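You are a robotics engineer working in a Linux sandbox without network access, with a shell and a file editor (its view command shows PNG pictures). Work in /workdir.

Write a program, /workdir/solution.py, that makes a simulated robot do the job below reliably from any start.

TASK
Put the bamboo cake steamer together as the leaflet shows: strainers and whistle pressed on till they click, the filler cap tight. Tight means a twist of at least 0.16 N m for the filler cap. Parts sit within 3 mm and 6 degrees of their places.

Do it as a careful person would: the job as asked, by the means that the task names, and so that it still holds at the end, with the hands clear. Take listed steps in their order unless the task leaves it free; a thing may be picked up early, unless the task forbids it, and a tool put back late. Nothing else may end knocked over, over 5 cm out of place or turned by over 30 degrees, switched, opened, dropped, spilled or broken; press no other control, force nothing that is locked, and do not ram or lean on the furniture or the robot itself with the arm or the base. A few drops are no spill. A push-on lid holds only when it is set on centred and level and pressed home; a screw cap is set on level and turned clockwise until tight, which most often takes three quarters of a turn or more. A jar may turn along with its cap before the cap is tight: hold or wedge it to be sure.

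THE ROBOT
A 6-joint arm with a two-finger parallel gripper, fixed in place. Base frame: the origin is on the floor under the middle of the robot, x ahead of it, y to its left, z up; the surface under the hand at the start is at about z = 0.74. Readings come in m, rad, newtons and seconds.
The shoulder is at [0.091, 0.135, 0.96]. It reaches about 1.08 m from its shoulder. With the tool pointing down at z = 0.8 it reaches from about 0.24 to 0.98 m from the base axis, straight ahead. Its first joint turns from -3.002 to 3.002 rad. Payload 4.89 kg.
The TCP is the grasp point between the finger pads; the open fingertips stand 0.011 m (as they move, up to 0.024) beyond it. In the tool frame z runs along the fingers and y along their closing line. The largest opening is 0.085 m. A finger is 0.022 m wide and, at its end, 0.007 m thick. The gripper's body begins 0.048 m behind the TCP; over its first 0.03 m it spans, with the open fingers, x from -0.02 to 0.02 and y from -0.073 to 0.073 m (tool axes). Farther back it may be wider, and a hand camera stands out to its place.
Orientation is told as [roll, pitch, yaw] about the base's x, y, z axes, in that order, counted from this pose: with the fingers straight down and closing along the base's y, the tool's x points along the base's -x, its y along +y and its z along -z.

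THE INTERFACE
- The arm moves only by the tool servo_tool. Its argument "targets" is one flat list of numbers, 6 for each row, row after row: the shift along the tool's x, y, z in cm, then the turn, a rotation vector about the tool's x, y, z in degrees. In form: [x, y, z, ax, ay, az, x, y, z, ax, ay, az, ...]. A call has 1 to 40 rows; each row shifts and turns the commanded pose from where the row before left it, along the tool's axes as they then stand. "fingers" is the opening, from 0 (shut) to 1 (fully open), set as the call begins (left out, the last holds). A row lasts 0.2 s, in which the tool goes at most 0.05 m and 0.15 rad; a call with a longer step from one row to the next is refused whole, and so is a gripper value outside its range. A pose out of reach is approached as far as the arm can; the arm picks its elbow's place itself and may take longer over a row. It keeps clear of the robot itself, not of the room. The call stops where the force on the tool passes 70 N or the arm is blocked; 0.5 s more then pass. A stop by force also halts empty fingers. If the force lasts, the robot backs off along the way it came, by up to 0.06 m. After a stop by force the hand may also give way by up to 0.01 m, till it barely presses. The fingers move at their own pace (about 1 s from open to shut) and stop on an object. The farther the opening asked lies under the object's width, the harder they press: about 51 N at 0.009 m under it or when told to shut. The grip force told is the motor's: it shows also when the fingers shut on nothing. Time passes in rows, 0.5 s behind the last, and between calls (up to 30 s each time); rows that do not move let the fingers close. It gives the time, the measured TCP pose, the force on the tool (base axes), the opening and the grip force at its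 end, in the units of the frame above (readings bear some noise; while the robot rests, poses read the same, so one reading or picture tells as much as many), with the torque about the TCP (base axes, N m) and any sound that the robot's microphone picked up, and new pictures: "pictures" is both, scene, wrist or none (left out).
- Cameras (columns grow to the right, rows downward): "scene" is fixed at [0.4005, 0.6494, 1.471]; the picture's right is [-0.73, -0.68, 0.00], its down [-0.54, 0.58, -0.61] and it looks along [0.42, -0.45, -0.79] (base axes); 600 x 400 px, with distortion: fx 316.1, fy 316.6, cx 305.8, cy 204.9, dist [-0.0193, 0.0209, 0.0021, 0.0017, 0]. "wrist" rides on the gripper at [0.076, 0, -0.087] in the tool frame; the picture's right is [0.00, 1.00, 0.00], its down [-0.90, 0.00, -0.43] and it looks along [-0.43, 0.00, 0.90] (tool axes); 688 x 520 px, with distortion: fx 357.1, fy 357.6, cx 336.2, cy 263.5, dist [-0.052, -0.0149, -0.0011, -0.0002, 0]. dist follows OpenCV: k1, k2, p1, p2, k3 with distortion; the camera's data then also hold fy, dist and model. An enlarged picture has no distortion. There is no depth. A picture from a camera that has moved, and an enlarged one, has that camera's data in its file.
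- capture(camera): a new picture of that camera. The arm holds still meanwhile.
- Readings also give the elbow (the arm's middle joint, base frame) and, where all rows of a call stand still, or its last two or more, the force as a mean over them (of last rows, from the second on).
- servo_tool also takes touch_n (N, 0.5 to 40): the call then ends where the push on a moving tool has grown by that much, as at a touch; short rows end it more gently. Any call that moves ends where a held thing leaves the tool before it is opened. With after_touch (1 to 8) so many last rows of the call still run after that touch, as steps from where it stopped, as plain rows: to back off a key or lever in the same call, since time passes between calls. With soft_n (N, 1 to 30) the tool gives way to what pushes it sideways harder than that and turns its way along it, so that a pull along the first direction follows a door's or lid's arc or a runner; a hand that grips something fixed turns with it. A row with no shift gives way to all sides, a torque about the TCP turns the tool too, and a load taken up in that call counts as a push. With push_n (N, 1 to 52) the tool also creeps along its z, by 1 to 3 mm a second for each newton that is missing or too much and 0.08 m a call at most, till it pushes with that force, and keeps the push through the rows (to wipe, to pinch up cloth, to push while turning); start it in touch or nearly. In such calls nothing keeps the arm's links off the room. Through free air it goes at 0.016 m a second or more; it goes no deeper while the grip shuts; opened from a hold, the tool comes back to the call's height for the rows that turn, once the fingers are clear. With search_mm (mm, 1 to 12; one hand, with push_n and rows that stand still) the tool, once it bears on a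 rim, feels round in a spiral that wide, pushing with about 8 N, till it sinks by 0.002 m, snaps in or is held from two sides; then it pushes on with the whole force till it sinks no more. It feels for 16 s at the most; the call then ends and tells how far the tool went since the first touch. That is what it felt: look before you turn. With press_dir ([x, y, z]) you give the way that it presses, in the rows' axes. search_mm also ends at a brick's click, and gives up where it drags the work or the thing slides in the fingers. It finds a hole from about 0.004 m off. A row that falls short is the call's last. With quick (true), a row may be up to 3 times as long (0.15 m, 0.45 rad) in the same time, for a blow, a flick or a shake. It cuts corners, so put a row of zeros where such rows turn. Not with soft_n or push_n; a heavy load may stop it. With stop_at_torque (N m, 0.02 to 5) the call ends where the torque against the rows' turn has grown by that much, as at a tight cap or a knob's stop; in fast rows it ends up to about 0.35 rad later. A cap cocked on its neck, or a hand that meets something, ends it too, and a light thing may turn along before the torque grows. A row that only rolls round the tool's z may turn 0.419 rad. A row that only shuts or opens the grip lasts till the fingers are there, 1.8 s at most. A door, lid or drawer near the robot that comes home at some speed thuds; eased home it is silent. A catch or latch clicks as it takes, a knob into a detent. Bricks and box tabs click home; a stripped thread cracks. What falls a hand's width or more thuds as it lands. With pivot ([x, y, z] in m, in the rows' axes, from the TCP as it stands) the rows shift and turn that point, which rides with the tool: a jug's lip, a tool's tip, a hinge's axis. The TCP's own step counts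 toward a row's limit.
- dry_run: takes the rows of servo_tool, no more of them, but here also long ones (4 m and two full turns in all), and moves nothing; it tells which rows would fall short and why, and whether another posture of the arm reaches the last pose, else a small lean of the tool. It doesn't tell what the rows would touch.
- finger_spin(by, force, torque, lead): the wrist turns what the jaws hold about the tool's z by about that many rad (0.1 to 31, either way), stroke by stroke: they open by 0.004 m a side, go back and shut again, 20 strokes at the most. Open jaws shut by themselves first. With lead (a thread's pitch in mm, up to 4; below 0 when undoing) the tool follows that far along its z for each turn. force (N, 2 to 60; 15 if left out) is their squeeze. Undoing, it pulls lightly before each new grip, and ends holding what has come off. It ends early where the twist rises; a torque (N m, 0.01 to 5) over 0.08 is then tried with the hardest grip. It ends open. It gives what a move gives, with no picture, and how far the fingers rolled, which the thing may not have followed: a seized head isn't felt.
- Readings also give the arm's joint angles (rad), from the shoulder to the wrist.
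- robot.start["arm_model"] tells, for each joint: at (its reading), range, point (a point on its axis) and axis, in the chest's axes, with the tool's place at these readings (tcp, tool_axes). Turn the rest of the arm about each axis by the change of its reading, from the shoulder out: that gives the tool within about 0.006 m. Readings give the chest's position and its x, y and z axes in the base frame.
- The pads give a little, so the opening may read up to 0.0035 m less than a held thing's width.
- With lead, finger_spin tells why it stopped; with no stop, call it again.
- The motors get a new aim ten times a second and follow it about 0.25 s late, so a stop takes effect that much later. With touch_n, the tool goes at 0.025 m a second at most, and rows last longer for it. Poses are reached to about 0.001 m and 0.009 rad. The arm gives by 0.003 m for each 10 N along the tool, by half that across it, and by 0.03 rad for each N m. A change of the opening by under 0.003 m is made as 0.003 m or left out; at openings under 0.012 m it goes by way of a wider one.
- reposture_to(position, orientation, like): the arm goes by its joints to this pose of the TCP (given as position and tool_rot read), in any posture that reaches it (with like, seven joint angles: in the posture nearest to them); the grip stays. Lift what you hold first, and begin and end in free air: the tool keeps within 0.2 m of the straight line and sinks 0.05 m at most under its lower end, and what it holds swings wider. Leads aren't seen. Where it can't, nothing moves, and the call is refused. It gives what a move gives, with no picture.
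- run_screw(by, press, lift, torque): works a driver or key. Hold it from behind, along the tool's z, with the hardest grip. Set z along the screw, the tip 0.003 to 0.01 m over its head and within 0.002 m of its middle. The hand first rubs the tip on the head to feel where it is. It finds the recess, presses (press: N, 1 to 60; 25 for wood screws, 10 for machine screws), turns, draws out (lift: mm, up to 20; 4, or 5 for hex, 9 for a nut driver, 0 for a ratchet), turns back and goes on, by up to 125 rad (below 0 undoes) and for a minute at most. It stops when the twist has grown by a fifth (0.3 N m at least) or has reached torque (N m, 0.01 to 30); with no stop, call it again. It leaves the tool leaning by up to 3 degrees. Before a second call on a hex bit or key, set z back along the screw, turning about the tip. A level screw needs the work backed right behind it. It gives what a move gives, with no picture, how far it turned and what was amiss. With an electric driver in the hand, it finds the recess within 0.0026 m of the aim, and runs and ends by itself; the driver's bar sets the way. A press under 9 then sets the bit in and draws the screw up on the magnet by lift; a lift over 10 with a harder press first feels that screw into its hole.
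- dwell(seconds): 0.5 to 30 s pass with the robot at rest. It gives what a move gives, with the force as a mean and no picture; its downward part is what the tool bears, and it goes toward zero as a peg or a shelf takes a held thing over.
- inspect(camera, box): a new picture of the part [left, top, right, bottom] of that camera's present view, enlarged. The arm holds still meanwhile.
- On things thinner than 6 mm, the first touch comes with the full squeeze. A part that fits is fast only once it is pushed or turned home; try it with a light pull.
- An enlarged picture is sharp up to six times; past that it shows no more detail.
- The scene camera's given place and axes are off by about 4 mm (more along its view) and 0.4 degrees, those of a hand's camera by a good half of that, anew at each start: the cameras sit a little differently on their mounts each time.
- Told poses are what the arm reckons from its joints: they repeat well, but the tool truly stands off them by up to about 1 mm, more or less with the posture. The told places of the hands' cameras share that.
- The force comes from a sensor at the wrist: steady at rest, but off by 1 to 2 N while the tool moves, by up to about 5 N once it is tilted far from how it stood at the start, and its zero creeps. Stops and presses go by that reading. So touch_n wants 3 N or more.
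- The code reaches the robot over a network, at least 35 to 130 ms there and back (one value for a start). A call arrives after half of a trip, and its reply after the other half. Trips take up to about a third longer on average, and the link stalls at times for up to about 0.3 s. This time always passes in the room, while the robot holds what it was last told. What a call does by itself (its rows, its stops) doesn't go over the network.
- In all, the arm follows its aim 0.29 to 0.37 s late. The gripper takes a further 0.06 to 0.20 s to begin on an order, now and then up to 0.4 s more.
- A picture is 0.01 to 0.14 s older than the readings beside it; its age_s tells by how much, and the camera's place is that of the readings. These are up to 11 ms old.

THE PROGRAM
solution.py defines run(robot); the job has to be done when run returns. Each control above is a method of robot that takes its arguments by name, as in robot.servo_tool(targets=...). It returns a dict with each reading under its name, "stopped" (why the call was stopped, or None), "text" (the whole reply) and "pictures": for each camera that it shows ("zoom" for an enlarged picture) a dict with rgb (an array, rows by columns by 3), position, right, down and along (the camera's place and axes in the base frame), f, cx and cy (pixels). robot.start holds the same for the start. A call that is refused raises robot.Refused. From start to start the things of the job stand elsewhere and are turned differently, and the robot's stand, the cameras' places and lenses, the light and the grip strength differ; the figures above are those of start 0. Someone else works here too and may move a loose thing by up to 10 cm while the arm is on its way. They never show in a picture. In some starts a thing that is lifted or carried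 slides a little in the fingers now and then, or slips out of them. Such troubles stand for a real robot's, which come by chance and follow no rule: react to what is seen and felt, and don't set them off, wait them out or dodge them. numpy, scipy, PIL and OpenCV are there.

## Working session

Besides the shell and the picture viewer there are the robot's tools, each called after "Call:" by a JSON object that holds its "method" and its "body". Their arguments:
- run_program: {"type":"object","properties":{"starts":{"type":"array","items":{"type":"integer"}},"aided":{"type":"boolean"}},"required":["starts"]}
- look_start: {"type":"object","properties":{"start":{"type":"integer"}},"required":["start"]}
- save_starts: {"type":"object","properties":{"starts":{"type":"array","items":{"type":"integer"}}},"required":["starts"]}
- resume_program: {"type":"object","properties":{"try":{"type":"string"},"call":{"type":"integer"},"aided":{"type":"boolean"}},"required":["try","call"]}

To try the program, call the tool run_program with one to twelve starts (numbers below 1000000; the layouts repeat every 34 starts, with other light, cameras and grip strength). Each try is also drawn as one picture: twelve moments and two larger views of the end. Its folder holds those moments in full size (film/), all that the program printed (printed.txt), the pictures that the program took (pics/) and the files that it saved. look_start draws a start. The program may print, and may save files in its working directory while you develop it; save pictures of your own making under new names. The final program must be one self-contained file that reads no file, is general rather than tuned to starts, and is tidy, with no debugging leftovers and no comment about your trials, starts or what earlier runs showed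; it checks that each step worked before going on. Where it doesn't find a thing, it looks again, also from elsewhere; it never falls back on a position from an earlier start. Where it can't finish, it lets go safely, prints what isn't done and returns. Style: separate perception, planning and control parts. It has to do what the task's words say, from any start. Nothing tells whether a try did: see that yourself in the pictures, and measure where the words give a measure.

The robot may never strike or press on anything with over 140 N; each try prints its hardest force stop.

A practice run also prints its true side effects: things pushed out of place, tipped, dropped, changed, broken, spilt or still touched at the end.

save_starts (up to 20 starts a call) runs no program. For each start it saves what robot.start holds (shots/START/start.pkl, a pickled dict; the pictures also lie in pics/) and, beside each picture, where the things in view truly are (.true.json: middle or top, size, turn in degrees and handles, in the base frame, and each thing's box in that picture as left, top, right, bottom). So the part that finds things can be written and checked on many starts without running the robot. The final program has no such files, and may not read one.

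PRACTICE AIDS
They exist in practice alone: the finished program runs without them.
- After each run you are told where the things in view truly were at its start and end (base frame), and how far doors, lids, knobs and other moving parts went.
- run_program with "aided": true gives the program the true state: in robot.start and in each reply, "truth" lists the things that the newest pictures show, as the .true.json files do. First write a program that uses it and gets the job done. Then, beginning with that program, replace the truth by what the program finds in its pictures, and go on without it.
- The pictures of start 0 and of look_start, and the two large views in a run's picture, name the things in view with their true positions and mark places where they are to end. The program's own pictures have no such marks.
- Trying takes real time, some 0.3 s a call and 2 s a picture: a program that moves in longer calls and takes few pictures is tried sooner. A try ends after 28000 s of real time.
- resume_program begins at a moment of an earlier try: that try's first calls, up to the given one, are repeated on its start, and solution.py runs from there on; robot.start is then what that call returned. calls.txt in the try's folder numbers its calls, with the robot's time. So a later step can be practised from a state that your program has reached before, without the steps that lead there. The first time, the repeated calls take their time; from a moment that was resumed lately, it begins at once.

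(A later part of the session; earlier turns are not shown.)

```bash
cd /workdir; cat src/c_planning.py
```

```text
# ======================================================================================
# Planning
# ======================================================================================

SPINS = turn("z", np.arange(0, 360, 7.5) * DEG)
HEIGHT_WEIGHT = 2.5      # heights are known better than places, so a gap below counts for more
TRAVEL_FLOOR = TABLE_Z + TALL_TUBE.height + 15 * MM
FURNITURE_TOP = TABLE_Z + 0.32
SURVEY_HEIGHT = TABLE_Z + 0.42
SAG = 20 * MM            # room that is left under a carried part, in case it slides in the fingers


class Kinematics:
    """The arm in closed form, in the coordinates (swing, radius, height, pitch, side, roll).

    Swing and roll are its first and last joint, radius is how far out the forearm ends,
    height is the TCP's, pitch and side are how the tool leans outwards and sideways.
    """

    def __init__(self, start):
        model = start["arm_model"]
        points, axes = np.array(model["point"]), np.array(model["axis"])
        self.base = points[0] + start["chest position"]
        self.offset = dot(points[5] - points[0], axes[1])
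        self.upper = np.linalg.norm(np.cross(points[3] - points[1], axes[1]))
        self.fore = np.linalg.norm(np.cross(points[4] - points[3], axes[1]))
        self.link = abs(dot(points[6] - points[5], axes[5]))
        self.tool = dot(model["tcp"] - points[5], axes[6])
        self.reach = self.upper + self.fore - 5 * MM
        self.roll_limit = model["range"][6][1] - 4 * DEG

    @staticmethod
    def _directions(swing, pitch):
        zero = np.zeros_like(swing)
        out = np.stack([np.cos(swing), np.sin(swing), zero], axis=-1)
        across = np.stack([-np.sin(swing), np.cos(swing), zero], axis=-1)
        back = -np.cos(pitch)[..., None] * out - np.sin(pitch)[..., None] * UP
        return out, across, back

    def coordinates(self, poses):
        x_tool, z_tool = poses[..., :3, 0], poses[..., :3, 2]
        wrist = poses[..., :3, 3] - self.tool * z_tool - self.base
        span = np.maximum(np.hypot(wrist[..., 0], wrist[..., 1]), self.offset)
        swing = np.arctan2(wrist[..., 1], wrist[..., 0]) - np.arcsin(self.offset / span)
        pitch = np.arctan2(z_tool[..., 0] * np.cos(swing) + z_tool[..., 1] * np.sin(swing), -z_tool[..., 2])
        out, across, back = self._directions(swing, pitch)
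        side = np.arcsin(np.clip(dot(z_tool, across), -1, 1))
        roll = np.arctan2(dot(x_tool, np.cross(z_tool, back)), dot(x_tool, back))
        return np.stack([swing, dot(wrist + self.link * back, out), poses[..., 2, 3], pitch, side, roll], axis=-1)

    def poses(self, coordinates):
        swing, radius, height, pitch, side, roll = np.moveaxis(np.asarray(coordinates, float), -1, 0)
        out, across, back = self._directions(swing, pitch)
        z_tool = np.cos(side)[..., None] * np.cross(back, across) + np.sin(side)[..., None] * across
        x_tool = np.cos(roll)[..., None] * back + np.sin(roll)[..., None] * np.cross(z_tool, back)
        tcp = self.base + radius[..., None] * out + self.offset * across - self.link * back + self.tool * z_tool
        tcp[..., 2] = height
        poses = np.tile(np.eye(4), np.shape(swing) + (1, 1))
        poses[..., :3, :] = np.stack([x_tool, np.cross(z_tool, x_tool), z_tool, tcp], axis=-1)
        return poses

    def _rise(self, coordinates):
        """Height of the forearm's end over the shoulder."""
        height, pitch, side = (coordinates[..., i] for i in (2, 3, 4))
        return height + self.tool * np.cos(side) * np.cos(pitch) - self.link * np.sin(pitch) - self.base[2]

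    def slack(self, coordinates):
        """How much farther the arm could stretch."""
        return self.reach - np.hypot(coordinates[..., 1], self._rise(coordinates))

    def reachable(self, coordinates):
        swing, radius, _, pitch, side, roll = np.moveaxis(coordinates, -1, 0)
        return ((self.slack(coordinates) >= 0) & (radius > 0.17) & (abs(roll) < self.roll_limit)
                & (abs(swing) < 105 * DEG) & (pitch > -58 * DEG) & (pitch < 66 * DEG) & (abs(side) < 58 * DEG))

    def within_reach(self, coordinates):
        """The same coordinates, with the arm drawn in as far as it has to be."""
        coordinates = np.array(coordinates)
        widest = np.sqrt(np.maximum(self.reach ** 2 - self._rise(coordinates) ** 2, 0))
        coordinates[..., 1] = np.minimum(coordinates[..., 1], widest)
        return coordinates

    def arm_balls(self, coordinates):
        """Middles of balls, 5 cm in radius, that cover the wrist and the forearm."""
        radius, rise = coordinates[..., 1], self._rise(coordinates)
        out, across, back = self._directions(coordinates[..., 0], coordinates[..., 3])
        span = np.hypot(radius, rise)
        bend = np.arccos(np.clip((span ** 2 + self.upper ** 2 - self.fore ** 2) / (2 * span * self.upper), -1, 1))
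        slope = (np.arctan2(rise, radius) + bend)[..., None]
        elbow = self.base + self.upper * (np.cos(slope) * out + np.sin(slope) * UP)
        end = self.base + radius[..., None] * out + rise[..., None] * UP
        balls = [end + share * (elbow - end) for share in (0.15, 0.3, 0.45, 0.6)]
        balls += [end + share * self.offset * across for share in (-0.1, 0.25, 0.6, 1.0)]
        balls += [end + self.offset * across - share * self.link * back for share in (0.5, 1.0)]
        return np.stack(balls, axis=-2)


class Obstacles:
    """The scene as upright prisms, so that the way straight up from a free pose is free."""

    def __init__(self, scene):
        self.scene = scene
        parts = scene.loose + scene.strays + (scene.fixtures() if scene.boiler is not None else [])
        self.posts = [post for part in parts for post in self._posts(part)]

    @staticmethod
    def _posts(part):
        shape = part.shape
        if tilt_of(part.pose) < 20 * DEG:
            tops = {radius: shape.heights[shape.radii >= radius].max() for radius in (shape.radius, 5 * MM)}
            narrow = shape.radii[shape.heights > tops[shape.radius] + 4.4 * MM]
            corners = [(shape.radius, tops[shape.radius] + 4 * MM), (narrow.max(), shape.height)] \
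                if len(narrow) else [(shape.radius, shape.height)]
            return [(*part.pose[:2, 3], radius, part.pose[2, 3] + top) for radius, top in corners]
        along = transform(part.pose, np.outer(np.linspace(0.15, 0.85, 3) * shape.height, UP))
        top = transform(part.pose, shape.rings(8).reshape(-1, 3))[:, 2].max()
        return [(x, y, shape.radius + 3 * MM, top) for x, y, _ in along]

    def gaps(self, middles, radii):
        """The least gap between the balls and each obstacle; the furniture comes first."""
        def prism(aside, top):
            aside, above = aside - radii, HEIGHT_WEIGHT * (middles[..., 2] - radii - top)
            return np.maximum(aside, above).min(axis=-1)

        plan, boiler = self.scene.floor_plan, self.scene.boiler
        gaps = [prism(plan.to_furniture(middles) if plan else np.inf, FURNITURE_TOP)]
        if boiler is not None:
            beyond = abs((middles[..., :2] - boiler[:2, 3]) @ boiler[:2, :2]) - DECK_HALF
            gaps.append(prism(beyond.max(axis=-1), DECK_Z))
        for x, y, radius, top in self.posts:
            gaps.append(prism(np.hypot(middles[..., 0] - x, middles[..., 1] - y) - radius, top))
        return np.stack(gaps, axis=-1)


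@dataclass
class Grip:
    """The tool's pose in the frame of a part, and the part's width between the pads."""
    pose: np.ndarray
    width: float
    cost: float = 0.0


@dataclass
class Transfer:
    """A way to move a part to a goal in one grip, with the tool's poses at the start and at the end."""
    goal: np.ndarray
    grip: Grip
    pick: np.ndarray
    place: np.ndarray
    opening: float
    cost: float


@lru_cache(maxsize=None)
def side_grip(shape, hold, lean, tilts):
    """A grip across the axis, leaning from it about the closing line, or None.

    The pads get as long a hold as they can while they stay off the support with the part
    resting at each of the tilts.
    """
    attitude, width = turn("y", lean) @ FINGERS_DOWN, shape.width(hold)
    tip = fingertip(width)
    x, z = np.meshgrid(np.arange(-35, 35.1, 0.5) * MM, np.arange(hold[0] - 0.03, hold[1] + 0.03, 0.5 * MM))
    tcps = np.stack([x.ravel(), np.zeros(x.size), z.ravel()], axis=-1)
    pad = np.array([(side * PAD_HALF_WIDTH, 0, along) for side in (-1, 1) for along in (tip, tip - PAD_LENGTH)])
    corners = transform(attitude, pad)
    allowed = np.full(len(tcps), True)
    if min(tilts) < 60 * DEG or hold[2] > 5 * MM:
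        allowed &= tcps[:, 2] + corners[:, 2].min() >= hold[2]
    for tilt in tilts:
        up = np.array([np.copysign(np.sin(tilt), lean), 0, np.cos(tilt)])
        allowed &= tcps @ up + (corners @ up).min() + shape.foot_height(tilt) >= 2.5 * MM
    tcps = tcps[allowed]
    if not len(tcps):
        return None
    on_pad = (np.outer(np.linspace(hold[0], hold[1], 20), UP) - tcps[:, None]) @ attitude[:3, :3]
    inside = np.minimum.reduce([PAD_HALF_WIDTH - abs(on_pad[..., 0]), tip - on_pad[..., 2],
                                on_pad[..., 2] - tip + PAD_LENGTH])
    lengths = np.clip(inside / (3 * MM), 0, 1).mean(axis=1) * (hold[1] - hold[0])
    best = np.argmax(lengths + 0.05 * np.maximum(inside, 0).mean(axis=1))
    if lengths[best] < (6 * MM if tilts[0] < 110 * DEG else 2.9 * MM):  # less will do to turn a part over
        return None
    cost = 2 * abs(abs(lean) - tilts[-1]) + 3 * np.exp(-lengths[best] / (8 * MM))
    return Grip(shift(*tcps[best]) @ attitude, width, cost)


def end_grip(shape):
    """A grip on both ends of a lying part."""
    pose = shift(fingertip(shape.height) - 3 * MM, 0, shape.height / 2) @ turn("y", np.pi / 2)
    return Grip(pose @ turn("z", np.pi / 2) @ FINGERS_DOWN, shape.height, 3.0 if shape.height < 0.06 else 6.0)


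def grips(shape, tilts):
    """The grips in which a part may go from the first tilt to the second, the best first."""
    leans = [lean * DEG for lean in range(-180, 180, 5)
             if all(abs(abs(lean * DEG) - tilt) < 61 * DEG for tilt in tilts)]
    found = [side_grip(shape, hold, lean, tilts) for hold in shape.holds for lean in leans]
    if all(abs(np.cos(tilt)) < 0.2 for tilt in tilts) and shape.height < MAX_GAP - 4 * MM:
        found.append(end_grip(shape))
    return sorted(filter(None, found), key=lambda grip: grip.cost)


def eased(start, end, steps):
    """Points from start to end that begin and end slowly, no farther apart than 1 / steps."""
    ramp = np.array([0.25, 0.6])
    speeds = np.concatenate([ramp, np.ones(max(int(np.ceil(steps - 2 * ramp.sum())), 0)), ramp[::-1]])
    return start + np.outer(np.cumsum(speeds) / speeds.sum(), end - start)


class Planner:
    def __init__(self, kinematics, scene):
        self.kinematics = kinematics
        self.scene = scene

    def _balls(self, poses, coordinates, gap, load=None):
        hand, arm = hand_balls(min(gap, MAX_GAP)), self.kinematics.arm_balls(coordinates)
        middles, radii = [transform(poses, hand[:, :3]), arm], [hand[:, 3], np.full(arm.shape[-2], 0.05)]
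        if load is not None:
            rings = load.shape.rings(8).reshape(-1, 3)
            middles.append(transform(poses @ load.pose, rings) - SAG * UP)
            radii.append(np.zeros(len(rings)))
        return np.concatenate(middles, axis=-2), np.concatenate(radii)

    def costs(self, poses, gap, obstacles, headroom=0.0, load=None, floor=TABLE_Z + 1.5 * MM):
        """How awkward each pose is; infinite where it is out of reach or too tight."""
        coordinates = self.kinematics.coordinates(poses)
        raised = coordinates + [0, 0, headroom, 0, 0, 0]
        usable = self.kinematics.reachable(coordinates) & self.kinematics.reachable(raised)
        costs = np.full(len(poses), np.inf)
        if usable.any():
            coordinates, raised = coordinates[usable], raised[usable]
            middles, radii = self._balls(poses[usable], coordinates, gap, load)
            gaps = obstacles.gaps(middles, radii)
            free = (gaps.min(axis=-1) > 3 * MM) & ((middles[..., 2] - radii).min(axis=-1) > floor)
            slack = np.minimum(self.kinematics.slack(coordinates), self.kinematics.slack(raised))
            cost = (4 * np.exp(-np.maximum(gaps, 0) / (8 * MM)).sum(axis=-1) + np.exp(-slack / (8 * MM))
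                    + 0.05 * abs(coordinates[:, 5]))
            costs[usable] = np.where(free, cost, np.inf)
        return costs

    def best_pose(self, part_poses, grip, gap, obstacles, headroom):
        """The parts are round, so the hand may stand at any spin about their axis."""
        poses = np.vstack([part_pose @ SPINS @ grip for part_pose in part_poses])
        costs = self.costs(poses, gap, obstacles, headroom)
        camera_low = np.maximum(-poses[:, 2, 0], 0)
        costs += 0.5 * camera_low + 8 * abs(poses[:, 2, 1])
        best = np.argmin(costs)
        return poses[best], costs[best]

    def transfer(self, part, goal):
        """The best way to take the part to the goal pose in one grip, or None."""
        obstacles, best = Obstacles(self.scene.without(part)), None
        starts = [part.pose, part.reversed_pose] if part.shape.reversible and part.lying else [part.pose]
        for grip in grips(part.shape, tuple(round(tilt_of(pose), 2) for pose in (part.pose, goal))):
            if best is not None and grip.cost > best.cost:
                break
            place, place_cost = self.best_pose([goal], grip.pose, grip.width + 12 * MM, obstacles, 35 * MM)
            for play, play_cost in ((20 * MM, 0.0), (11 * MM, 1.0)) if np.isfinite(place_cost) else ():
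                opening = min(grip.width + play, MAX_GAP)
                pick, pick_cost = self.best_pose(starts, grip.pose, opening, obstacles, TRAVEL_FLOOR - TABLE_Z)
                cost = grip.cost + place_cost + pick_cost + play_cost
                if np.isfinite(cost) and (best is None or cost < best.cost):
                    best = Transfer(goal, grip, pick, place, opening, cost)
        return best

    def adjusted(self, transfer, part, before):
        """The same transfer for a part that was found a little off; None if it is no longer free."""
        motion = shift(*(part.pose[:3, 3] - before[:3, 3]))
        if part.lying:
            motion = part.pose @ np.linalg.inv(before)
        pick = motion @ transfer.pick
        if np.isfinite(self.costs(pick[None], transfer.opening, Obstacles(self.scene.without(part)))[0]):
            return replace(transfer, pick=pick)
        return None

    def placing(self, goal, load, width, like):
        """The tool's pose that brings the held part to the goal, as much as may be like the one given."""
        poses = goal @ SPINS @ np.linalg.inv(load.pose)
        costs = self.costs(poses, width + 12 * MM, Obstacles(self.scene), 35 * MM)
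        costs += np.linalg.norm(poses[:, :3, :3] - like[:3, :3], axis=(1, 2))
        if not np.isfinite(costs.min()):
            raise Setback(f"the {load.shape.name} cannot be set down as it is held")
        return poses[np.argmin(costs)]

    def pressing(self, top):
        """The most upright pose in which the shut fingertips bear on the middle of a part's top."""
        for lean in np.array([0, 4, -4, 8, -8, 12, -12, 16, -16, 24, -24]) * DEG:
            grip = turn("y", lean) @ FINGERS_DOWN @ shift(np.sign(lean) * PAD_HALF_WIDTH, 0, -fingertip(0.0))
            pose, cost = self.best_pose([shift(z=5 * MM) @ top], grip, 0.0, Obstacles(self.scene), 0.02)
            if np.isfinite(cost):
                return shift(z=-5 * MM) @ pose
        raise Setback("there is no room to press")

    def free_spots(self, part=None, count=4):
        """Open places on the table within easy reach, the most open first."""
        cells = FloorPlan.cells(TABLE_Z)[::5, ::5].reshape(-1, 3)
        span = np.linalg.norm(cells[:, :2] - self.kinematics.base[:2], axis=1)
        cells = cells[(span > 0.4) & (span < 0.8) & (self.scene.floor_plan.to_edge(cells) > 0.07)]
        room = Obstacles(self.scene.without(part)).gaps(cells[:, None], np.zeros(1)).min(axis=-1)
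        room = np.minimum(room, self.scene.floor_plan.to_edge(cells))
        spots = []
        for cell in cells[np.argsort(-room)][:np.count_nonzero(room > 0.045)]:
            if len(spots) < count and all(np.linalg.norm(cell - spot) > 0.1 for spot in spots):
                spots.append(cell)
        return spots

    def parking(self, load, width):
        """A resting pose on a free spot for the held part, and the tool's pose that goes with it."""
        shape, obstacles, spots = load.shape, Obstacles(self.scene), self.free_spots()
        for drop, tilt, spot in product((0.0, 6 * MM, 15 * MM), shape.rests + shape.rocks, spots):
            rests = [shape.resting(*spot + drop * UP, tilt, yaw * DEG) for yaw in range(0, 360, 45)]
            place, cost = self.best_pose(rests, np.linalg.inv(load.pose), width + 12 * MM, obstacles, 0.1)
            if np.isfinite(cost):
                return shift(z=-drop) @ place @ load.pose, place
        raise Setback(f"there is no place to set the {shape.name} down")

    def raking(self, part):
        """The shut hand's poses at the start and the end of a stroke that draws a part into the open.

        The fingertips come down behind the part, or as far back on it as there is room for.
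        """
        obstacles, support = Obstacles(self.scene.without(part)), self.scene.support_under(part.middle)
        leans = np.array([0, 15, -15, 30, -30, 45, -45]) * DEG
        attitudes = np.vstack([SPINS[::2] @ turn("y", lean) @ FINGERS_DOWN
                               @ shift(np.sign(lean) * PAD_HALF_WIDTH, 0, -fingertip(0.0)) for lean in leans])
        middle, best = np.append(part.middle[:2], support + 0.01), (np.inf, None, None)
        low_on_it = 1.2 * (part.middle[2] - support)
        for direction, length in product(SPINS[::3, :3, 0], (0.03, 0.05)):
            path = middle + np.outer([0, 0.3, 0.6, 1], length * direction)
            room = obstacles.gaps(path[:, None], np.zeros(1))[:, 2 if support == DECK_Z else 0:].min(axis=-1)
            room = np.minimum(room, 0.06)
            if (room < min(room[0], part.shape.radius) - 2 * MM).any() or self.scene.floor_plan.to_edge(path[-1]) < 0.05 \
                    or self.scene.support_under(path[-1], -0.02) != support:
                continue
            for back, height in ((1.9, 5 * MM), (0.6, low_on_it), (0.0, low_on_it)):
                starts = shift(*middle - back * part.shape.radius * direction + (height - 0.01) * UP) @ attitudes
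                ends = shift(*length * direction) @ starts
                costs = self.costs(starts, 0.0, obstacles, 0.08) + self.costs(ends, 0.0, obstacles, 0.08)
                costs += 2 * starts[:, 2, 2] - 1.5 * back - 200 * room[-1]
                if costs.min() < best[0]:
                    best = costs.min(), starts[np.argmin(costs)], ends[np.argmin(costs)]
        if best[1] is None:
            raise Setback(f"there is no way to get at the {part.shape.name}")
        return best[1:]

    def detour(self, part, goal):
        """A transfer to a free spot from where the part is easier to take to the goal.

        Returns the transfer, the pose that the part is left in and the cost of the whole way.
        """
        shape, best = part.shape, (None, None, np.inf)
        onward = Planner(self.kinematics, self.scene.without(part))
        attitudes = [(tilt, yaw * DEG) for tilt in shape.rests + shape.rocks if tilt < tilt_of(part.pose) + 10 * DEG
                     for yaw in (range(0, 360, 45) if 0 < tilt < np.pi else [0])]
        for spot in self.free_spots(part):
            for tilt, yaw in attitudes:
                release = shape.resting(*spot, tilt, yaw)
                rest = release if tilt in shape.rests else shape.resting(*spot)
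                first = self.transfer(part, release)
                if first is None or first.cost >= best[2]:
                    continue
                second = onward.transfer(Part(shape, rest), goal)
                cost = first.cost + (second.cost if second else 15 + 3 * tilt_of(rest))
                if cost < best[2]:
                    best = first, rest, cost
        return best

    def survey_arcs(self, stagger):
        """Poses on an inner and an outer arc from which the camera looks straight down."""
        arcs = []
        for radius, pitch, roll, spacing in ((0.52, -10, 0, 36), (0.63, 17, 168, 26)):
            swings = (np.arange(-5, 5) + (0.5 if stagger else 0.0)) * spacing * DEG
            arc = np.array([[swing, radius, SURVEY_HEIGHT, pitch * DEG, 0.0, roll * DEG] for swing in swings])
            arcs.append(list(self.kinematics.poses(arc[self.kinematics.reachable(arc)])))
        return arcs

    def viewpoint(self, target, ranges, like, gap, load=None):
        """A pose from which the hand's camera looks steeply down on the target.

        Of those that are free, it is the one that differs least from the pose `like`.
        """
        ray = np.array([-0.1, 0.0, 1.0]) / np.hypot(0.1, 1.0)
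        leans = turn("y", np.array([0, 15, 30, 45]) * DEG) @ FINGERS_DOWN
        attitudes = np.concatenate([like[None], (SPINS[::2, None] @ leans).reshape(-1, 4, 4)])
        wanted, obstacles = self.kinematics.coordinates(like), Obstacles(self.scene)
        for reach in ranges:
            poses = attitudes.copy()
            poses[:, :3, 3] = target - poses[:, :3, :3] @ (CAMERA_PLACE + reach * ray)
            steepness = -(poses[:, :3, :3] @ ray)[:, 2]
            costs = self.costs(poses, gap, obstacles, load=load, floor=TRAVEL_FLOOR) + 6 * (1 - steepness)
            costs += abs(self.kinematics.coordinates(poses) - wanted)[:, 3:].sum(axis=-1)
            if np.isfinite(costs.min()):
                return poses[np.argmin(costs)]
        return None

    def stroke(self, part_pose, shape):
        """Tool poses along the longest clockwise turn that the hand can give an upright part."""
        angles = np.arange(0, -720, -6) * DEG
        for lean in np.array([0, 10, -10, 20, -20, 30, -30]) * DEG:
            grip = side_grip(shape, shape.holds[0], lean, (0.0,))
            poses = part_pose @ turn("z", angles) @ grip.pose
            usable = np.isfinite(self.costs(poses, grip.width + 16 * MM, Obstacles(self.scene), 30 * MM))
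            runs = np.split(np.arange(len(poses)), np.flatnonzero(np.diff(usable)) + 1)
            run = max((run for run in runs if usable[run[0]]), key=len, default=[])
            if len(run) > 16:
                return poses[run[1:-1]]
        raise Setback(f"there is no room to turn the {shape.name}")

    def leg(self, start, end):
        """Coordinates along a straight leg, one for each servo row."""
        fine = self.kinematics.poses(np.linspace(start, end, 21))
        length = np.linalg.norm(np.diff(fine[:, :3, 3], axis=0), axis=-1).max() * 20
        angle = Rotation.from_matrix(np.swapaxes(fine[:-1, :3, :3], 1, 2) @ fine[1:, :3, :3]).magnitude().max() * 20
        if length < 0.1 * MM and angle < 0.1 * DEG:
            return np.zeros((0, 6))
        return self.kinematics.within_reach(eased(start, end, max(length / 0.04, angle / 0.13)))

    def route(self, start, goal, gap, load=None):
        """Tool poses that go up, across at the lowest safe height, and down to the goal."""
        a, b = self.kinematics.coordinates(np.stack([start, goal]))
        obstacles = Obstacles(self.scene)
        for lift in np.arange(0, 0.45, 0.015):
            over_a, over_b = a.copy(), b.copy()
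            over_a[2], over_b[2] = np.maximum([a[2], b[2]], min(a[2], b[2]) + lift)
            over_a, over_b = self.kinematics.within_reach([over_a, over_b])
            for tuck in (0.0, 0.08, 0.2):
                middle = (over_a + over_b) / 2 - [0, tuck, 0, 0, 0, 0]
                corners = [over_a, middle, over_b] if tuck else [over_a, over_b]
                across = np.vstack([np.linspace(p, q, 24) for p, q in zip(corners, corners[1:])])
                across = self.kinematics.within_reach(across)
                middles, radii = self._balls(self.kinematics.poses(across), across, gap, load)
                gaps = obstacles.gaps(middles, radii)
                margins = np.full(gaps.shape[-1], 0.03)
                margins[0] = min(0.03, gaps[0, 0] - 3 * MM, gaps[-1, 0] - 3 * MM)
                if (middles[..., 2] - radii).min() < TRAVEL_FLOOR - MM or (gaps[:, 1:] < margins[1:]).any():
                    break
                if (gaps >= margins).all() and middle[1] > 0.15:
                    corners = [a] + corners + [b]
                    return self.kinematics.poses(np.vstack([self.leg(p, q) for p, q in zip(corners, corners[1:])]))
        raise Setback("there is no free way for the arm")
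```

```bash
cd /workdir; cat src/d_control.py src/e_job.py
```

```text
# ======================================================================================
# Control
# ======================================================================================

MAX_ROWS = 40


class Arm:
    """Turns poses into servo rows and keeps track of where the arm aims and what it feels."""

    def __init__(self, robot):
        self.robot = robot
        self._note(robot.start)
        self.aim = self.pose
        self.tare()

    def _note(self, reply):
        self.reply = reply
        self.pose = shift(*reply["position"])
        self.pose[:3, :3] = Rotation.from_euler("xyz", reply["tool_rot"]).as_matrix() @ FINGERS_DOWN[:3, :3]
        self.gap = reply["finger_gap"]

    def tare(self):
        """Takes the present force and torque, with the hand free and at rest, for zero."""
        self._force_zero = np.array(self.reply["contact_force"])
        self._torque_zero = np.array(self.reply["moment"])

    @property
    def force(self):
        return self.reply["contact_force"] - self._force_zero

    def twist_about(self, point):
        """The clockwise twist that the hand gives about an upright axis through the point."""
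        return (self.reply["moment"] - self._torque_zero + np.cross(self.pose[:3, 3] - point, self.force))[2]

    @property
    def clicked(self):
        return any(sound in str(self.reply.get("heard", "")) for sound in ("snap", "click"))

    def follow(self, poses, opening=None, rest=0, **options):
        """Goes through the poses, one a row, then rests. Returns why it stopped short, if it did."""
        poses = list(poses)
        poses += [poses[-1] if poses else self.aim] * rest
        if opening is not None:
            options["fingers"] = float(np.clip(opening / MAX_GAP, 0, 1))
        for first in range(0, len(poses), MAX_ROWS):
            chain = np.array([self.aim] + poses[first:first + MAX_ROWS])
            steps = np.linalg.inv(chain[:-1]) @ chain[1:]
            rows = np.hstack([steps[:, :3, 3] * 100, Rotation.from_matrix(steps[:, :3, :3]).as_rotvec() / DEG])
            try:
                self._note(self.robot.servo_tool(targets=rows.round(5).ravel().tolist(), **options))
            except self.robot.Refused as refusal:
                raise Setback(f"a move was refused: {refusal}") from None
            stopped = self.reply["stopped"] or ("out of reach" if "out of reach" in self.reply["text"] else None)
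            self.aim = self.pose if stopped or "push_n" in options else chain[-1]
            if stopped:
                return stopped
        return None

    def slide(self, goal, step=0.02, **options):
        """Goes straight to the goal, by at most `step` a row."""
        start = self.aim
        swing = Rotation.from_matrix(start[:3, :3].T @ goal[:3, :3]).as_rotvec()
        count = max(int(np.ceil(max(distance(start, goal) / step, np.linalg.norm(swing) / 0.12))), 1)
        shares = np.arange(1, count + 1)[:, None] / count
        poses = np.tile(np.eye(4), (count, 1, 1))
        poses[:, :3, :3] = start[:3, :3] @ Rotation.from_rotvec(shares * swing).as_matrix()
        poses[:, :3, 3] = start[:3, 3] + shares * (goal[:3, 3] - start[:3, 3])
        return self.follow(poses, **options)

    def settle(self, goal):
        """Lets the free hand come to rest, and makes up for what it then still lacks of the goal."""
        for _ in range(4):
            if distance(self.pose, goal) < 1.0 * MM:
                break
            before = self.pose
            self.follow([], rest=1)
            if distance(self.pose, before) < 0.2 * MM:
                self.aim = self.pose
                self.slide(goal, rest=1)
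        if distance(self.pose, goal) > 4 * MM or angle_between(self.pose, goal) > 3 * DEG:
            raise Setback("the hand did not arrive")
        self.tare()

    def rise(self, height, **options):
        return self.slide(shift(z=height) @ self.aim, **options)

    def set_fingers(self, opening):
        self.follow([], opening, rest=1)

    def bear_down(self, newtons, poses=(), rest=3, **options):
        """Pushes straight down with this force, however the tool leans."""
        down = (-UP @ self.aim[:3, :3]).round(4).tolist()
        return self.follow(poses, rest=rest, push_n=newtons, press_dir=down, **options)

    def ease_off(self):
        """Takes the load off whatever the hand bears on."""
        if self.force[2] > 3:
            self.rise(self.force[2] * 0.3 * MM)

    def picture(self):
        return self.robot.capture(camera="wrist")["pictures"]["wrist"]


# ======================================================================================
# The job
# ======================================================================================

TIGHT = 0.24             # N m; half as much again as the job asks for
PATIENCE = 15            # setbacks for each step; a vain search counts as four


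class Job:
    def __init__(self, robot):
        self.arm = Arm(robot)
        self.scene = Scene()
        self.kinematics = Kinematics(robot.start)
        self.planner = Planner(self.kinematics, self.scene)
        self.mount_error = np.eye(4)
        self.load = None     # the part in the hand, with its pose in the tool frame
        self.width = 0.0     # of that part between the pads
        self.missed = []     # places at which a part could not be picked up
        self.sweeps = 0
        self.done = []

    # ---- moving and looking -------------------------------------------------------------

    def travel(self, goal, opening=None):
        route = self.planner.route(self.arm.aim, goal, max(self.arm.gap, opening or 0), self.load)
        stopped = self.arm.follow(route, opening, rest=2)
        self.check_hold()
        if stopped:
            raise Setback(f"the hand was stopped on its way: {stopped}")
        self.arm.settle(goal)

    def lowest_point(self, pose, gap):
        balls = hand_balls(gap)
        return (transform(pose, balls[:, :3])[:, 2] - balls[:, 3]).min()

    def withdraw(self, clear_of):
        """Lifts the hand until all of it is over this height."""
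        start = self.kinematics.coordinates(self.arm.aim)
        lift = clear_of + 8 * MM - self.lowest_point(self.arm.aim, self.arm.gap)
        if lift > 0:
            way = eased(start, start + [0, 0, lift, 0, 0, 0], lift / 0.012)
            self.arm.follow(self.kinematics.poses(self.kinematics.within_reach(way)))

    def look(self):
        return View(self.arm.picture(), self.arm.pose, self.arm.gap, self.mount_error, self.load)

    def look_at(self, target, ranges, like=None, opening=None):
        like = self.arm.aim if like is None else like
        pose = self.planner.viewpoint(target, ranges, like, opening or self.arm.gap, self.load)
        if pose is None:
            raise Setback("there is no place to look from")
        self.travel(pose, opening)
        return self.look()

    def rolled(self, place, roll):
        """The hand upright over this place, with its last joint at the given angle."""
        coordinates = self.kinematics.coordinates(shift(*place) @ FINGERS_DOWN)
        coordinates[5] = roll * DEG
        return self.kinematics.poses(coordinates)

    def go_high(self):
        here = self.kinematics.coordinates(self.arm.aim)
        here[1:] = min(here[1], 0.6), SURVEY_HEIGHT, 0.0, 0.0, np.clip(here[5], -160 * DEG, 160 * DEG)
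        self.travel(self.kinematics.poses(here))

    def sweep(self):
        """Pictures of the whole table, taken along two arcs as far as the table is seen to go."""
        self.go_high()
        self.arm.set_fingers(MAX_GAP)
        views = [self.look()]
        self.sweeps += 1
        for pending in self.planner.survey_arcs(stagger=self.sweeps % 2 == 0):
            while True:
                outline = table_outline(views)
                ahead = [i for i, pose in enumerate(pending)
                         if cv2.pointPolygonTest(outline, transform(pose, CAMERA_PLACE[None])[0, :2], True) > -0.1]
                if not ahead:
                    break
                self.travel(pending.pop(min(ahead, key=lambda i: distance(pending[i], self.arm.aim))))
                views.append(self.look())
        return views

    def survey(self):
        """Finds everything anew. The first time, the boiler also shows how the camera truly sits."""
        views = self.sweep()
        read_scene(views, self.scene)
        calibrated = not np.array_equal(self.mount_error, np.eye(4))
        if calibrated and not self.scene.missing():
            return
        deck = self.scene.boiler[:3, 3]
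        close = [self.look_at(deck, (reach, 0.4), self.rolled(deck, roll)) for roll, reach in
                 ((160, 0.30), (80, 0.24), (0, 0.34), (0, 0.22), (-80, 0.24), (-160, 0.24))]
        if not calibrated:
            self.mount_error = calibrate(close, self.scene)
            for view in views + close:
                view.pose = view.told @ self.mount_error
        read_scene(views + close, self.scene)

    def review(self, spot):
        """Looks at a place on the boiler and notes which parts are truly on it."""
        stack = [step for step in STEPS if step.spot == spot]
        believed = [step for step in stack if step in self.scene.mounted]
        top = self.scene.place(spot, max([step.home + step.shape.height for step in believed], default=0.0))[:3, 3]
        found = None
        for like in (self.arm.aim, self.rolled(top, 90), self.rolled(top, -90)):
            view = self.look_at(top, (0.2, 0.25, 0.3), like, opening=0.06)
            self.locate_boiler(view)
            for count in range(len(stack), 0, -1):
                if in_place(view, self.scene, stack[count - 1]):
                    found = max(found or [], stack[:count], key=len)
                    break
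            if len(found or []) >= len(believed):
                break
        found = found or []
        self.scene.mounted = [step for step in self.scene.mounted if step not in stack] + found
        self.done = [step for step in self.done if step in self.scene.mounted]

    def locate_boiler(self, view):
        for span in (5 * MM, 18 * MM):
            boiler, match = fit_boiler(view, self.scene, span)
            if match > 0.3:
                self.scene.boiler = boiler
                return
        raise Setback("the boiler is not where it was")

    def find_again(self, part):
        """The part as it lies now, seen from where the hand is or else from farther off."""
        for ranges, radius in ((None, 0.13), ((0.24, 0.3, 0.36), 0.15), ((0.4, 0.34), 0.22)):
            view = self.look_at(part.middle, ranges, opening=0.07) if ranges else self.look()
            seen = [other for other in refresh(view, self.scene, part.middle, radius) if other.shape is part.shape]
            unchanged = [other for other in seen if np.linalg.norm(other.middle - part.middle) < 0.02]
            if unchanged or (seen and self.scene.spare(part.shape) >= 0 and part not in self.scene.loose):
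                return min(seen, key=lambda other: np.linalg.norm(other.middle - part.middle))
        raise Setback(f"the {part.shape.name} is not where it was")

    # ---- picking up and putting down ----------------------------------------------------

    def hover_over(self, transfer):
        """The pose straight above the grip at which the hand is clear of all loose parts."""
        lift = max(TRAVEL_FLOOR - self.lowest_point(transfer.pick, transfer.opening), 0.05)
        return shift(z=lift) @ transfer.pick

    def approach(self, part, transfer):
        """Goes over the part and takes a last look. Returns the part and the transfer as they then are."""
        for _ in range(4):
            self.travel(self.hover_over(transfer), transfer.opening)
            before, part = part, self.find_again(part)
            if abs(part.pose[2, 2]) < 0.05 and dot(part.pose[:3, 2], before.pose[:3, 2]) < 0:
                part.pose = part.reversed_pose  # its two ends look much alike from above
            if distance(part.pose, before.pose) < 8 * MM and dot(part.pose[:3, 2], before.pose[:3, 2]) > 0.97:
                if transfer := self.planner.adjusted(transfer, part, before.pose):
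                    return part, transfer
            transfer = self.planner.transfer(part, transfer.goal)
            if transfer is None:
                raise Setback(f"the {part.shape.name} can no longer be gripped")
        raise Setback(f"the {part.shape.name} is never where it was")

    def pick_up(self, part, transfer):
        self.missed.append(part.middle)
        part, transfer = self.approach(part, transfer)
        hover = self.hover_over(transfer)
        if distance(self.arm.aim, hover) < 0.015 and abs(self.arm.gap - transfer.opening) < 4 * MM \
                and np.allclose(self.arm.aim[:3, :3], hover[:3, :3], atol=0.3):
            self.arm.slide(hover, rest=1)
        else:
            self.travel(hover, transfer.opening)
        if self.arm.slide(transfer.pick, step=5 * MM, touch_n=5, rest=1):
            self.arm.slide(hover)
            raise Setback(f"the hand met something on its way down to the {part.shape.name}")
        held = np.linalg.inv(self.arm.pose) @ part.pose
        self.arm.set_fingers(0.0)
        if abs(self.arm.gap - transfer.grip.width) > 3.5 * MM:
            self.arm.set_fingers(max(transfer.opening, self.arm.gap + 8 * MM))
            self.arm.slide(hover)
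            raise Setback(f"the fingers did not close on the {part.shape.name}")
        self.missed.clear()
        self.scene.loose.remove(part)
        planned = np.linalg.inv(transfer.grip.pose)
        off = (Part(part.shape, held).middle - Part(part.shape, planned).middle) * (1, 0, 1)
        self.load, self.width = Part(part.shape, shift(*off) @ planned), transfer.grip.width
        self.arm.slide(hover, step=0.015)
        self.check_hold()
        return transfer

    def holding(self):
        return self.load is not None and abs(self.arm.gap - self.width) < 4 * MM

    def check_hold(self):
        if self.load is not None and not self.holding():
            name, self.load = self.load.shape.name, None
            raise Setback(f"the {name} has slipped out of the fingers")

    def let_go(self, clear_of):
        self.arm.ease_off()
        self.arm.set_fingers(self.width + 12 * MM)
        self.load = None
        self.withdraw(clear_of)

    def put_down(self, rest, place):
        self.travel(shift(z=TRAVEL_FLOOR - TABLE_Z) @ place)
        self.arm.slide(shift(z=0.035) @ place, rest=1)
        self.arm.slide(shift(z=-6 * MM) @ place, step=1.5 * MM, touch_n=3)
        self.check_hold()
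        self.scene.loose.append(Part(self.load.shape, rest))
        self.let_go(TRAVEL_FLOOR)

    def rake(self, part):
        """Draws a part that cannot be gripped where it lies into the open, with the shut fingertips."""
        start, end = self.planner.raking(part)
        self.travel(shift(z=max(TRAVEL_FLOOR - self.lowest_point(start, 0.0), 0.06)) @ start, 0.0)
        self.arm.slide(shift(z=0.04) @ start, touch_n=4, rest=1)
        self.arm.slide(start, step=1.5 * MM, touch_n=3)
        self.arm.slide(shift(*(end - start)[:3, 3]) @ self.arm.aim, step=2.5 * MM, touch_n=8, rest=1)
        self.withdraw(TRAVEL_FLOOR)

    def candidates(self, shape):
        """The loose parts of this shape; those that are in the way on the deck, if there are any."""
        for stray in list(self.scene.strays):
            view = self.look_at(stray.middle, (0.22, 0.26, 0.32), opening=0.07)
            self.scene.strays.remove(stray)
            if not any(distance(part.pose, stray.pose) < 0.04 for part in refresh(view, self.scene, stray.middle, 0.1)):
                self.scene.strays.append(stray)
        parts = [part for part in self.scene.loose if part.shape is shape]
        if self.scene.strays and not parts:
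            self.rake(self.scene.strays[0])
            raise Setback(f"something that may be the {shape.name} had to be raked into the open")
        if not parts:
            raise Lost(f"no {shape.name} is in sight")
        return [part for part in parts if self.scene.support_under(part.middle) == DECK_Z] or parts

    def fetch(self, step):
        """Takes the handiest part for this step, by way of a free spot if it lies awkwardly."""
        for _ in range(6):
            goal = self.scene.place(step.spot, step.home)
            direct = [(self.planner.transfer(part, goal), part) for part in self.candidates(step.shape)]
            transfer, part = min(direct, key=lambda option: option[0].cost if option[0] else np.inf)
            missed = sum(np.linalg.norm(part.middle - place) < 0.015 for place in self.missed) > 1
            if not missed and (transfer is None or transfer.cost > 5.5):
                first, rest, cost = self.planner.detour(part, goal)
                if first is not None and (transfer is None or cost < transfer.cost):
                    self.put_down(rest, self.pick_up(part, first).place)
                    continue
            if not missed and transfer is not None:
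                return self.pick_up(part, transfer)
            self.rake(part)
            self.missed.clear()
            raise Setback(f"the {step.shape.name} had to be raked into the open")
        raise Setback(f"the {step.shape.name} could not be brought into a handy place")

    # ---- fitting ------------------------------------------------------------------------

    def foot_height(self):
        """How high the foot of the held part is over the deck."""
        return (self.arm.pose @ self.load.pose)[2, 3] - DECK_Z

    def slide_on(self, step, place):
        """Sets the held part on its host and lets it down as far as it goes by a light push."""
        for _ in range(3):
            view = self.look_at(self.scene.place(step.spot, step.host.height)[:3, 3], (0.18, 0.21, 0.25, 0.3), place)
            self.load, match = fit_held(view, self.load)
            if match < 0.2:
                raise Setback(f"the {step.shape.name} has shifted in the fingers")
            view.held = [Part(step.shape, view.tool @ self.load.pose)]
            self.locate_boiler(view)
            place = self.planner.placing(self.scene.place(step.spot, step.home), self.load, self.width, place)
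            over_rim = shift(z=step.host.height - step.home + 9 * MM) @ place
            self.travel(over_rim)
            self.arm.slide(shift(z=step.entered - step.home - 3 * MM) @ place, step=1.2 * MM, touch_n=4)
            self.check_hold()
            if step.entered + 2.5 * MM < self.foot_height() < step.host.height - 2.5 * MM:
                self.arm.bear_down(10, rest=8)
            if self.foot_height() > step.entered + 2.5 * MM:
                self.arm.bear_down(9, search_mm=5)
            self.check_hold()
            if self.foot_height() < step.entered + 2.5 * MM:
                return
            self.arm.rise(0.02, step=4 * MM)
        raise Setback(f"the {step} does not slide on")

    def press_home(self, step):
        """Presses on the part's top with the shut fingertips: a lid lightly, the others till they click."""
        top = self.scene.place(step.spot, step.home + step.shape.height)
        press = self.planner.pressing(top)
        self.travel(shift(z=8 * MM) @ press, 0.0)
        touched = self.arm.slide(shift(z=-7 * MM) @ press, step=1.0 * MM, touch_n=4)
        clicked = False
        for newtons in () if not touched else (12,) if step.shape is LID else (14, 27, 40, 52):
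            self.arm.bear_down(newtons)
            if clicked := self.arm.clicked:
                break
        proud = self.arm.pose[2, 3] - press[2, 3]
        self.withdraw(top[2, 3] + 0.01)
        if not touched or (not clicked and abs(proud) > 2.5 * MM):
            raise Setback(f"the {step} is not down in its place")
        if not clicked and step.shape is not LID:
            raise Setback(f"the {step} did not click")

    def takes_the_twist(self, axis):
        """Turns the gripped cap on in small steps, as far as the wrist goes. Returns whether it is tight."""
        for _ in range(12):
            if self.arm.twist_about(axis[:3, 3]) >= TIGHT:
                return True
            onward = axis @ turn("z", -1.5 * DEG) @ np.linalg.inv(axis) @ self.arm.aim
            if not self.kinematics.reachable(self.kinematics.coordinates(onward)) or self.arm.follow([onward], rest=1):
                break
        return False

    def screw_tight(self, step):
        """Turns the cap clockwise, stroke by stroke, until it takes the twist."""
        axis = self.scene.place(step.spot)
        stroke = self.planner.stroke(axis, CAP)
        self.width = 2 * CAP.radius
        opening, height = self.width + 16 * MM, step.entered
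        upright = stroke[0, 2, 2] < -0.999
        self.travel(shift(z=0.035) @ stroke[0], opening)
        for _ in range(16):
            poses = shift(z=max(height, 1.5 * MM)) @ stroke
            self.arm.slide(poses[0], step=5 * MM, touch_n=6, rest=1)
            self.arm.tare()
            self.arm.set_fingers(0.0)
            if abs(self.arm.gap - self.width) > 3.5 * MM:
                raise Setback("the fingers did not close on the filler cap")
            began = self.arm.pose[2, 3]
            stopped = self.arm.bear_down(5, poses[1:], rest=0, stop_at_torque=0.12)
            height -= began - self.arm.pose[2, 3]
            if stopped and self.takes_the_twist(axis):
                self.let_go(DECK_Z + CAP.height + 0.01)
                return
            self.arm.ease_off()
            self.arm.set_fingers(opening)
            now = np.argmin([angle_between(pose, self.arm.aim) for pose in stroke])
            back = (shift(z=max(height, 1.5 * MM) + 2 * MM) @ stroke)[now::-3 if upright else -1]
            self.arm.slide(back[0])
            self.arm.follow(back[1:])
        raise Setback("the filler cap does not get tight")

    def mount(self, step):
        if step not in self.scene.mounted:
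            self.slide_on(step, self.fetch(step).place)
            if step.shape is CAP:
                self.arm.bear_down(6)
            self.scene.mounted.append(step)
            self.let_go(DECK_Z + step.entered + step.shape.height)
        if step.shape is CAP:
            self.screw_tight(step)
        elif step.host is not STRAINER:
            self.press_home(step)
        self.review(step.spot)
        if step not in self.scene.mounted:
            raise Setback(f"the {step} is not seen in its place")
        self.done.append(step)

    # ---- the whole ----------------------------------------------------------------------

    def free_the_hand(self):
        """Sets down what is held, or else opens the fingers, and lifts the hand clear."""
        self.arm.ease_off()
        if self.holding():
            self.put_down(*self.planner.parking(self.load, self.width))
        elif self.arm.gap > 5 * MM:
            self.arm.set_fingers(self.arm.gap + 8 * MM)
        self.load = None
        self.withdraw(TRAVEL_FLOOR)

    def take_stock(self, step):
        """Looks at everything again, also at what may have been knocked off the boiler."""
        self.survey()
        known = set(self.scene.mounted)
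        for spot in {step.spot} | {other.spot for other in known if other.host is STRAINER}:
            self.review(spot)
        if known != set(self.scene.mounted):
            self.survey()

    def assemble(self):
        """Takes the steps in their order; after a setback it looks at everything again."""
        setbacks, uncertain = dict.fromkeys(STEPS, 0), False
        while True:
            step = next((step for step in STEPS if step not in self.done), STEPS[-1])
            try:
                if uncertain:
                    self.free_the_hand()
                    self.take_stock(step)
                    uncertain = False
                elif self.scene.floor_plan is None:
                    self.survey()
                elif step not in self.done:
                    self.mount(step)
                else:
                    for spot in [NECK_SPOT, WHISTLE_SPOT] + ROW_SPOTS:
                        self.review(spot)
                    if len(self.done) == len(STEPS):
                        return
                    raise Setback("a part has come out of its place")
            except Setback as setback:
                print(f"{step}: {setback}")
                setbacks[step] += 4 if isinstance(setback, Lost) else 1
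                uncertain = True
                if setbacks[step] >= PATIENCE:
                    return

    def run(self):
        self.assemble()
        try:
            self.free_the_hand()
            self.go_high()
        except Setback as setback:
            print(f"While clearing the hand: {setback}")
        undone = [str(step) for step in STEPS if step not in self.done]
        print("Not done: " + ", ".join(undone) if undone else "The steamer is put together.")


def run(robot):
    Job(robot).run()
```

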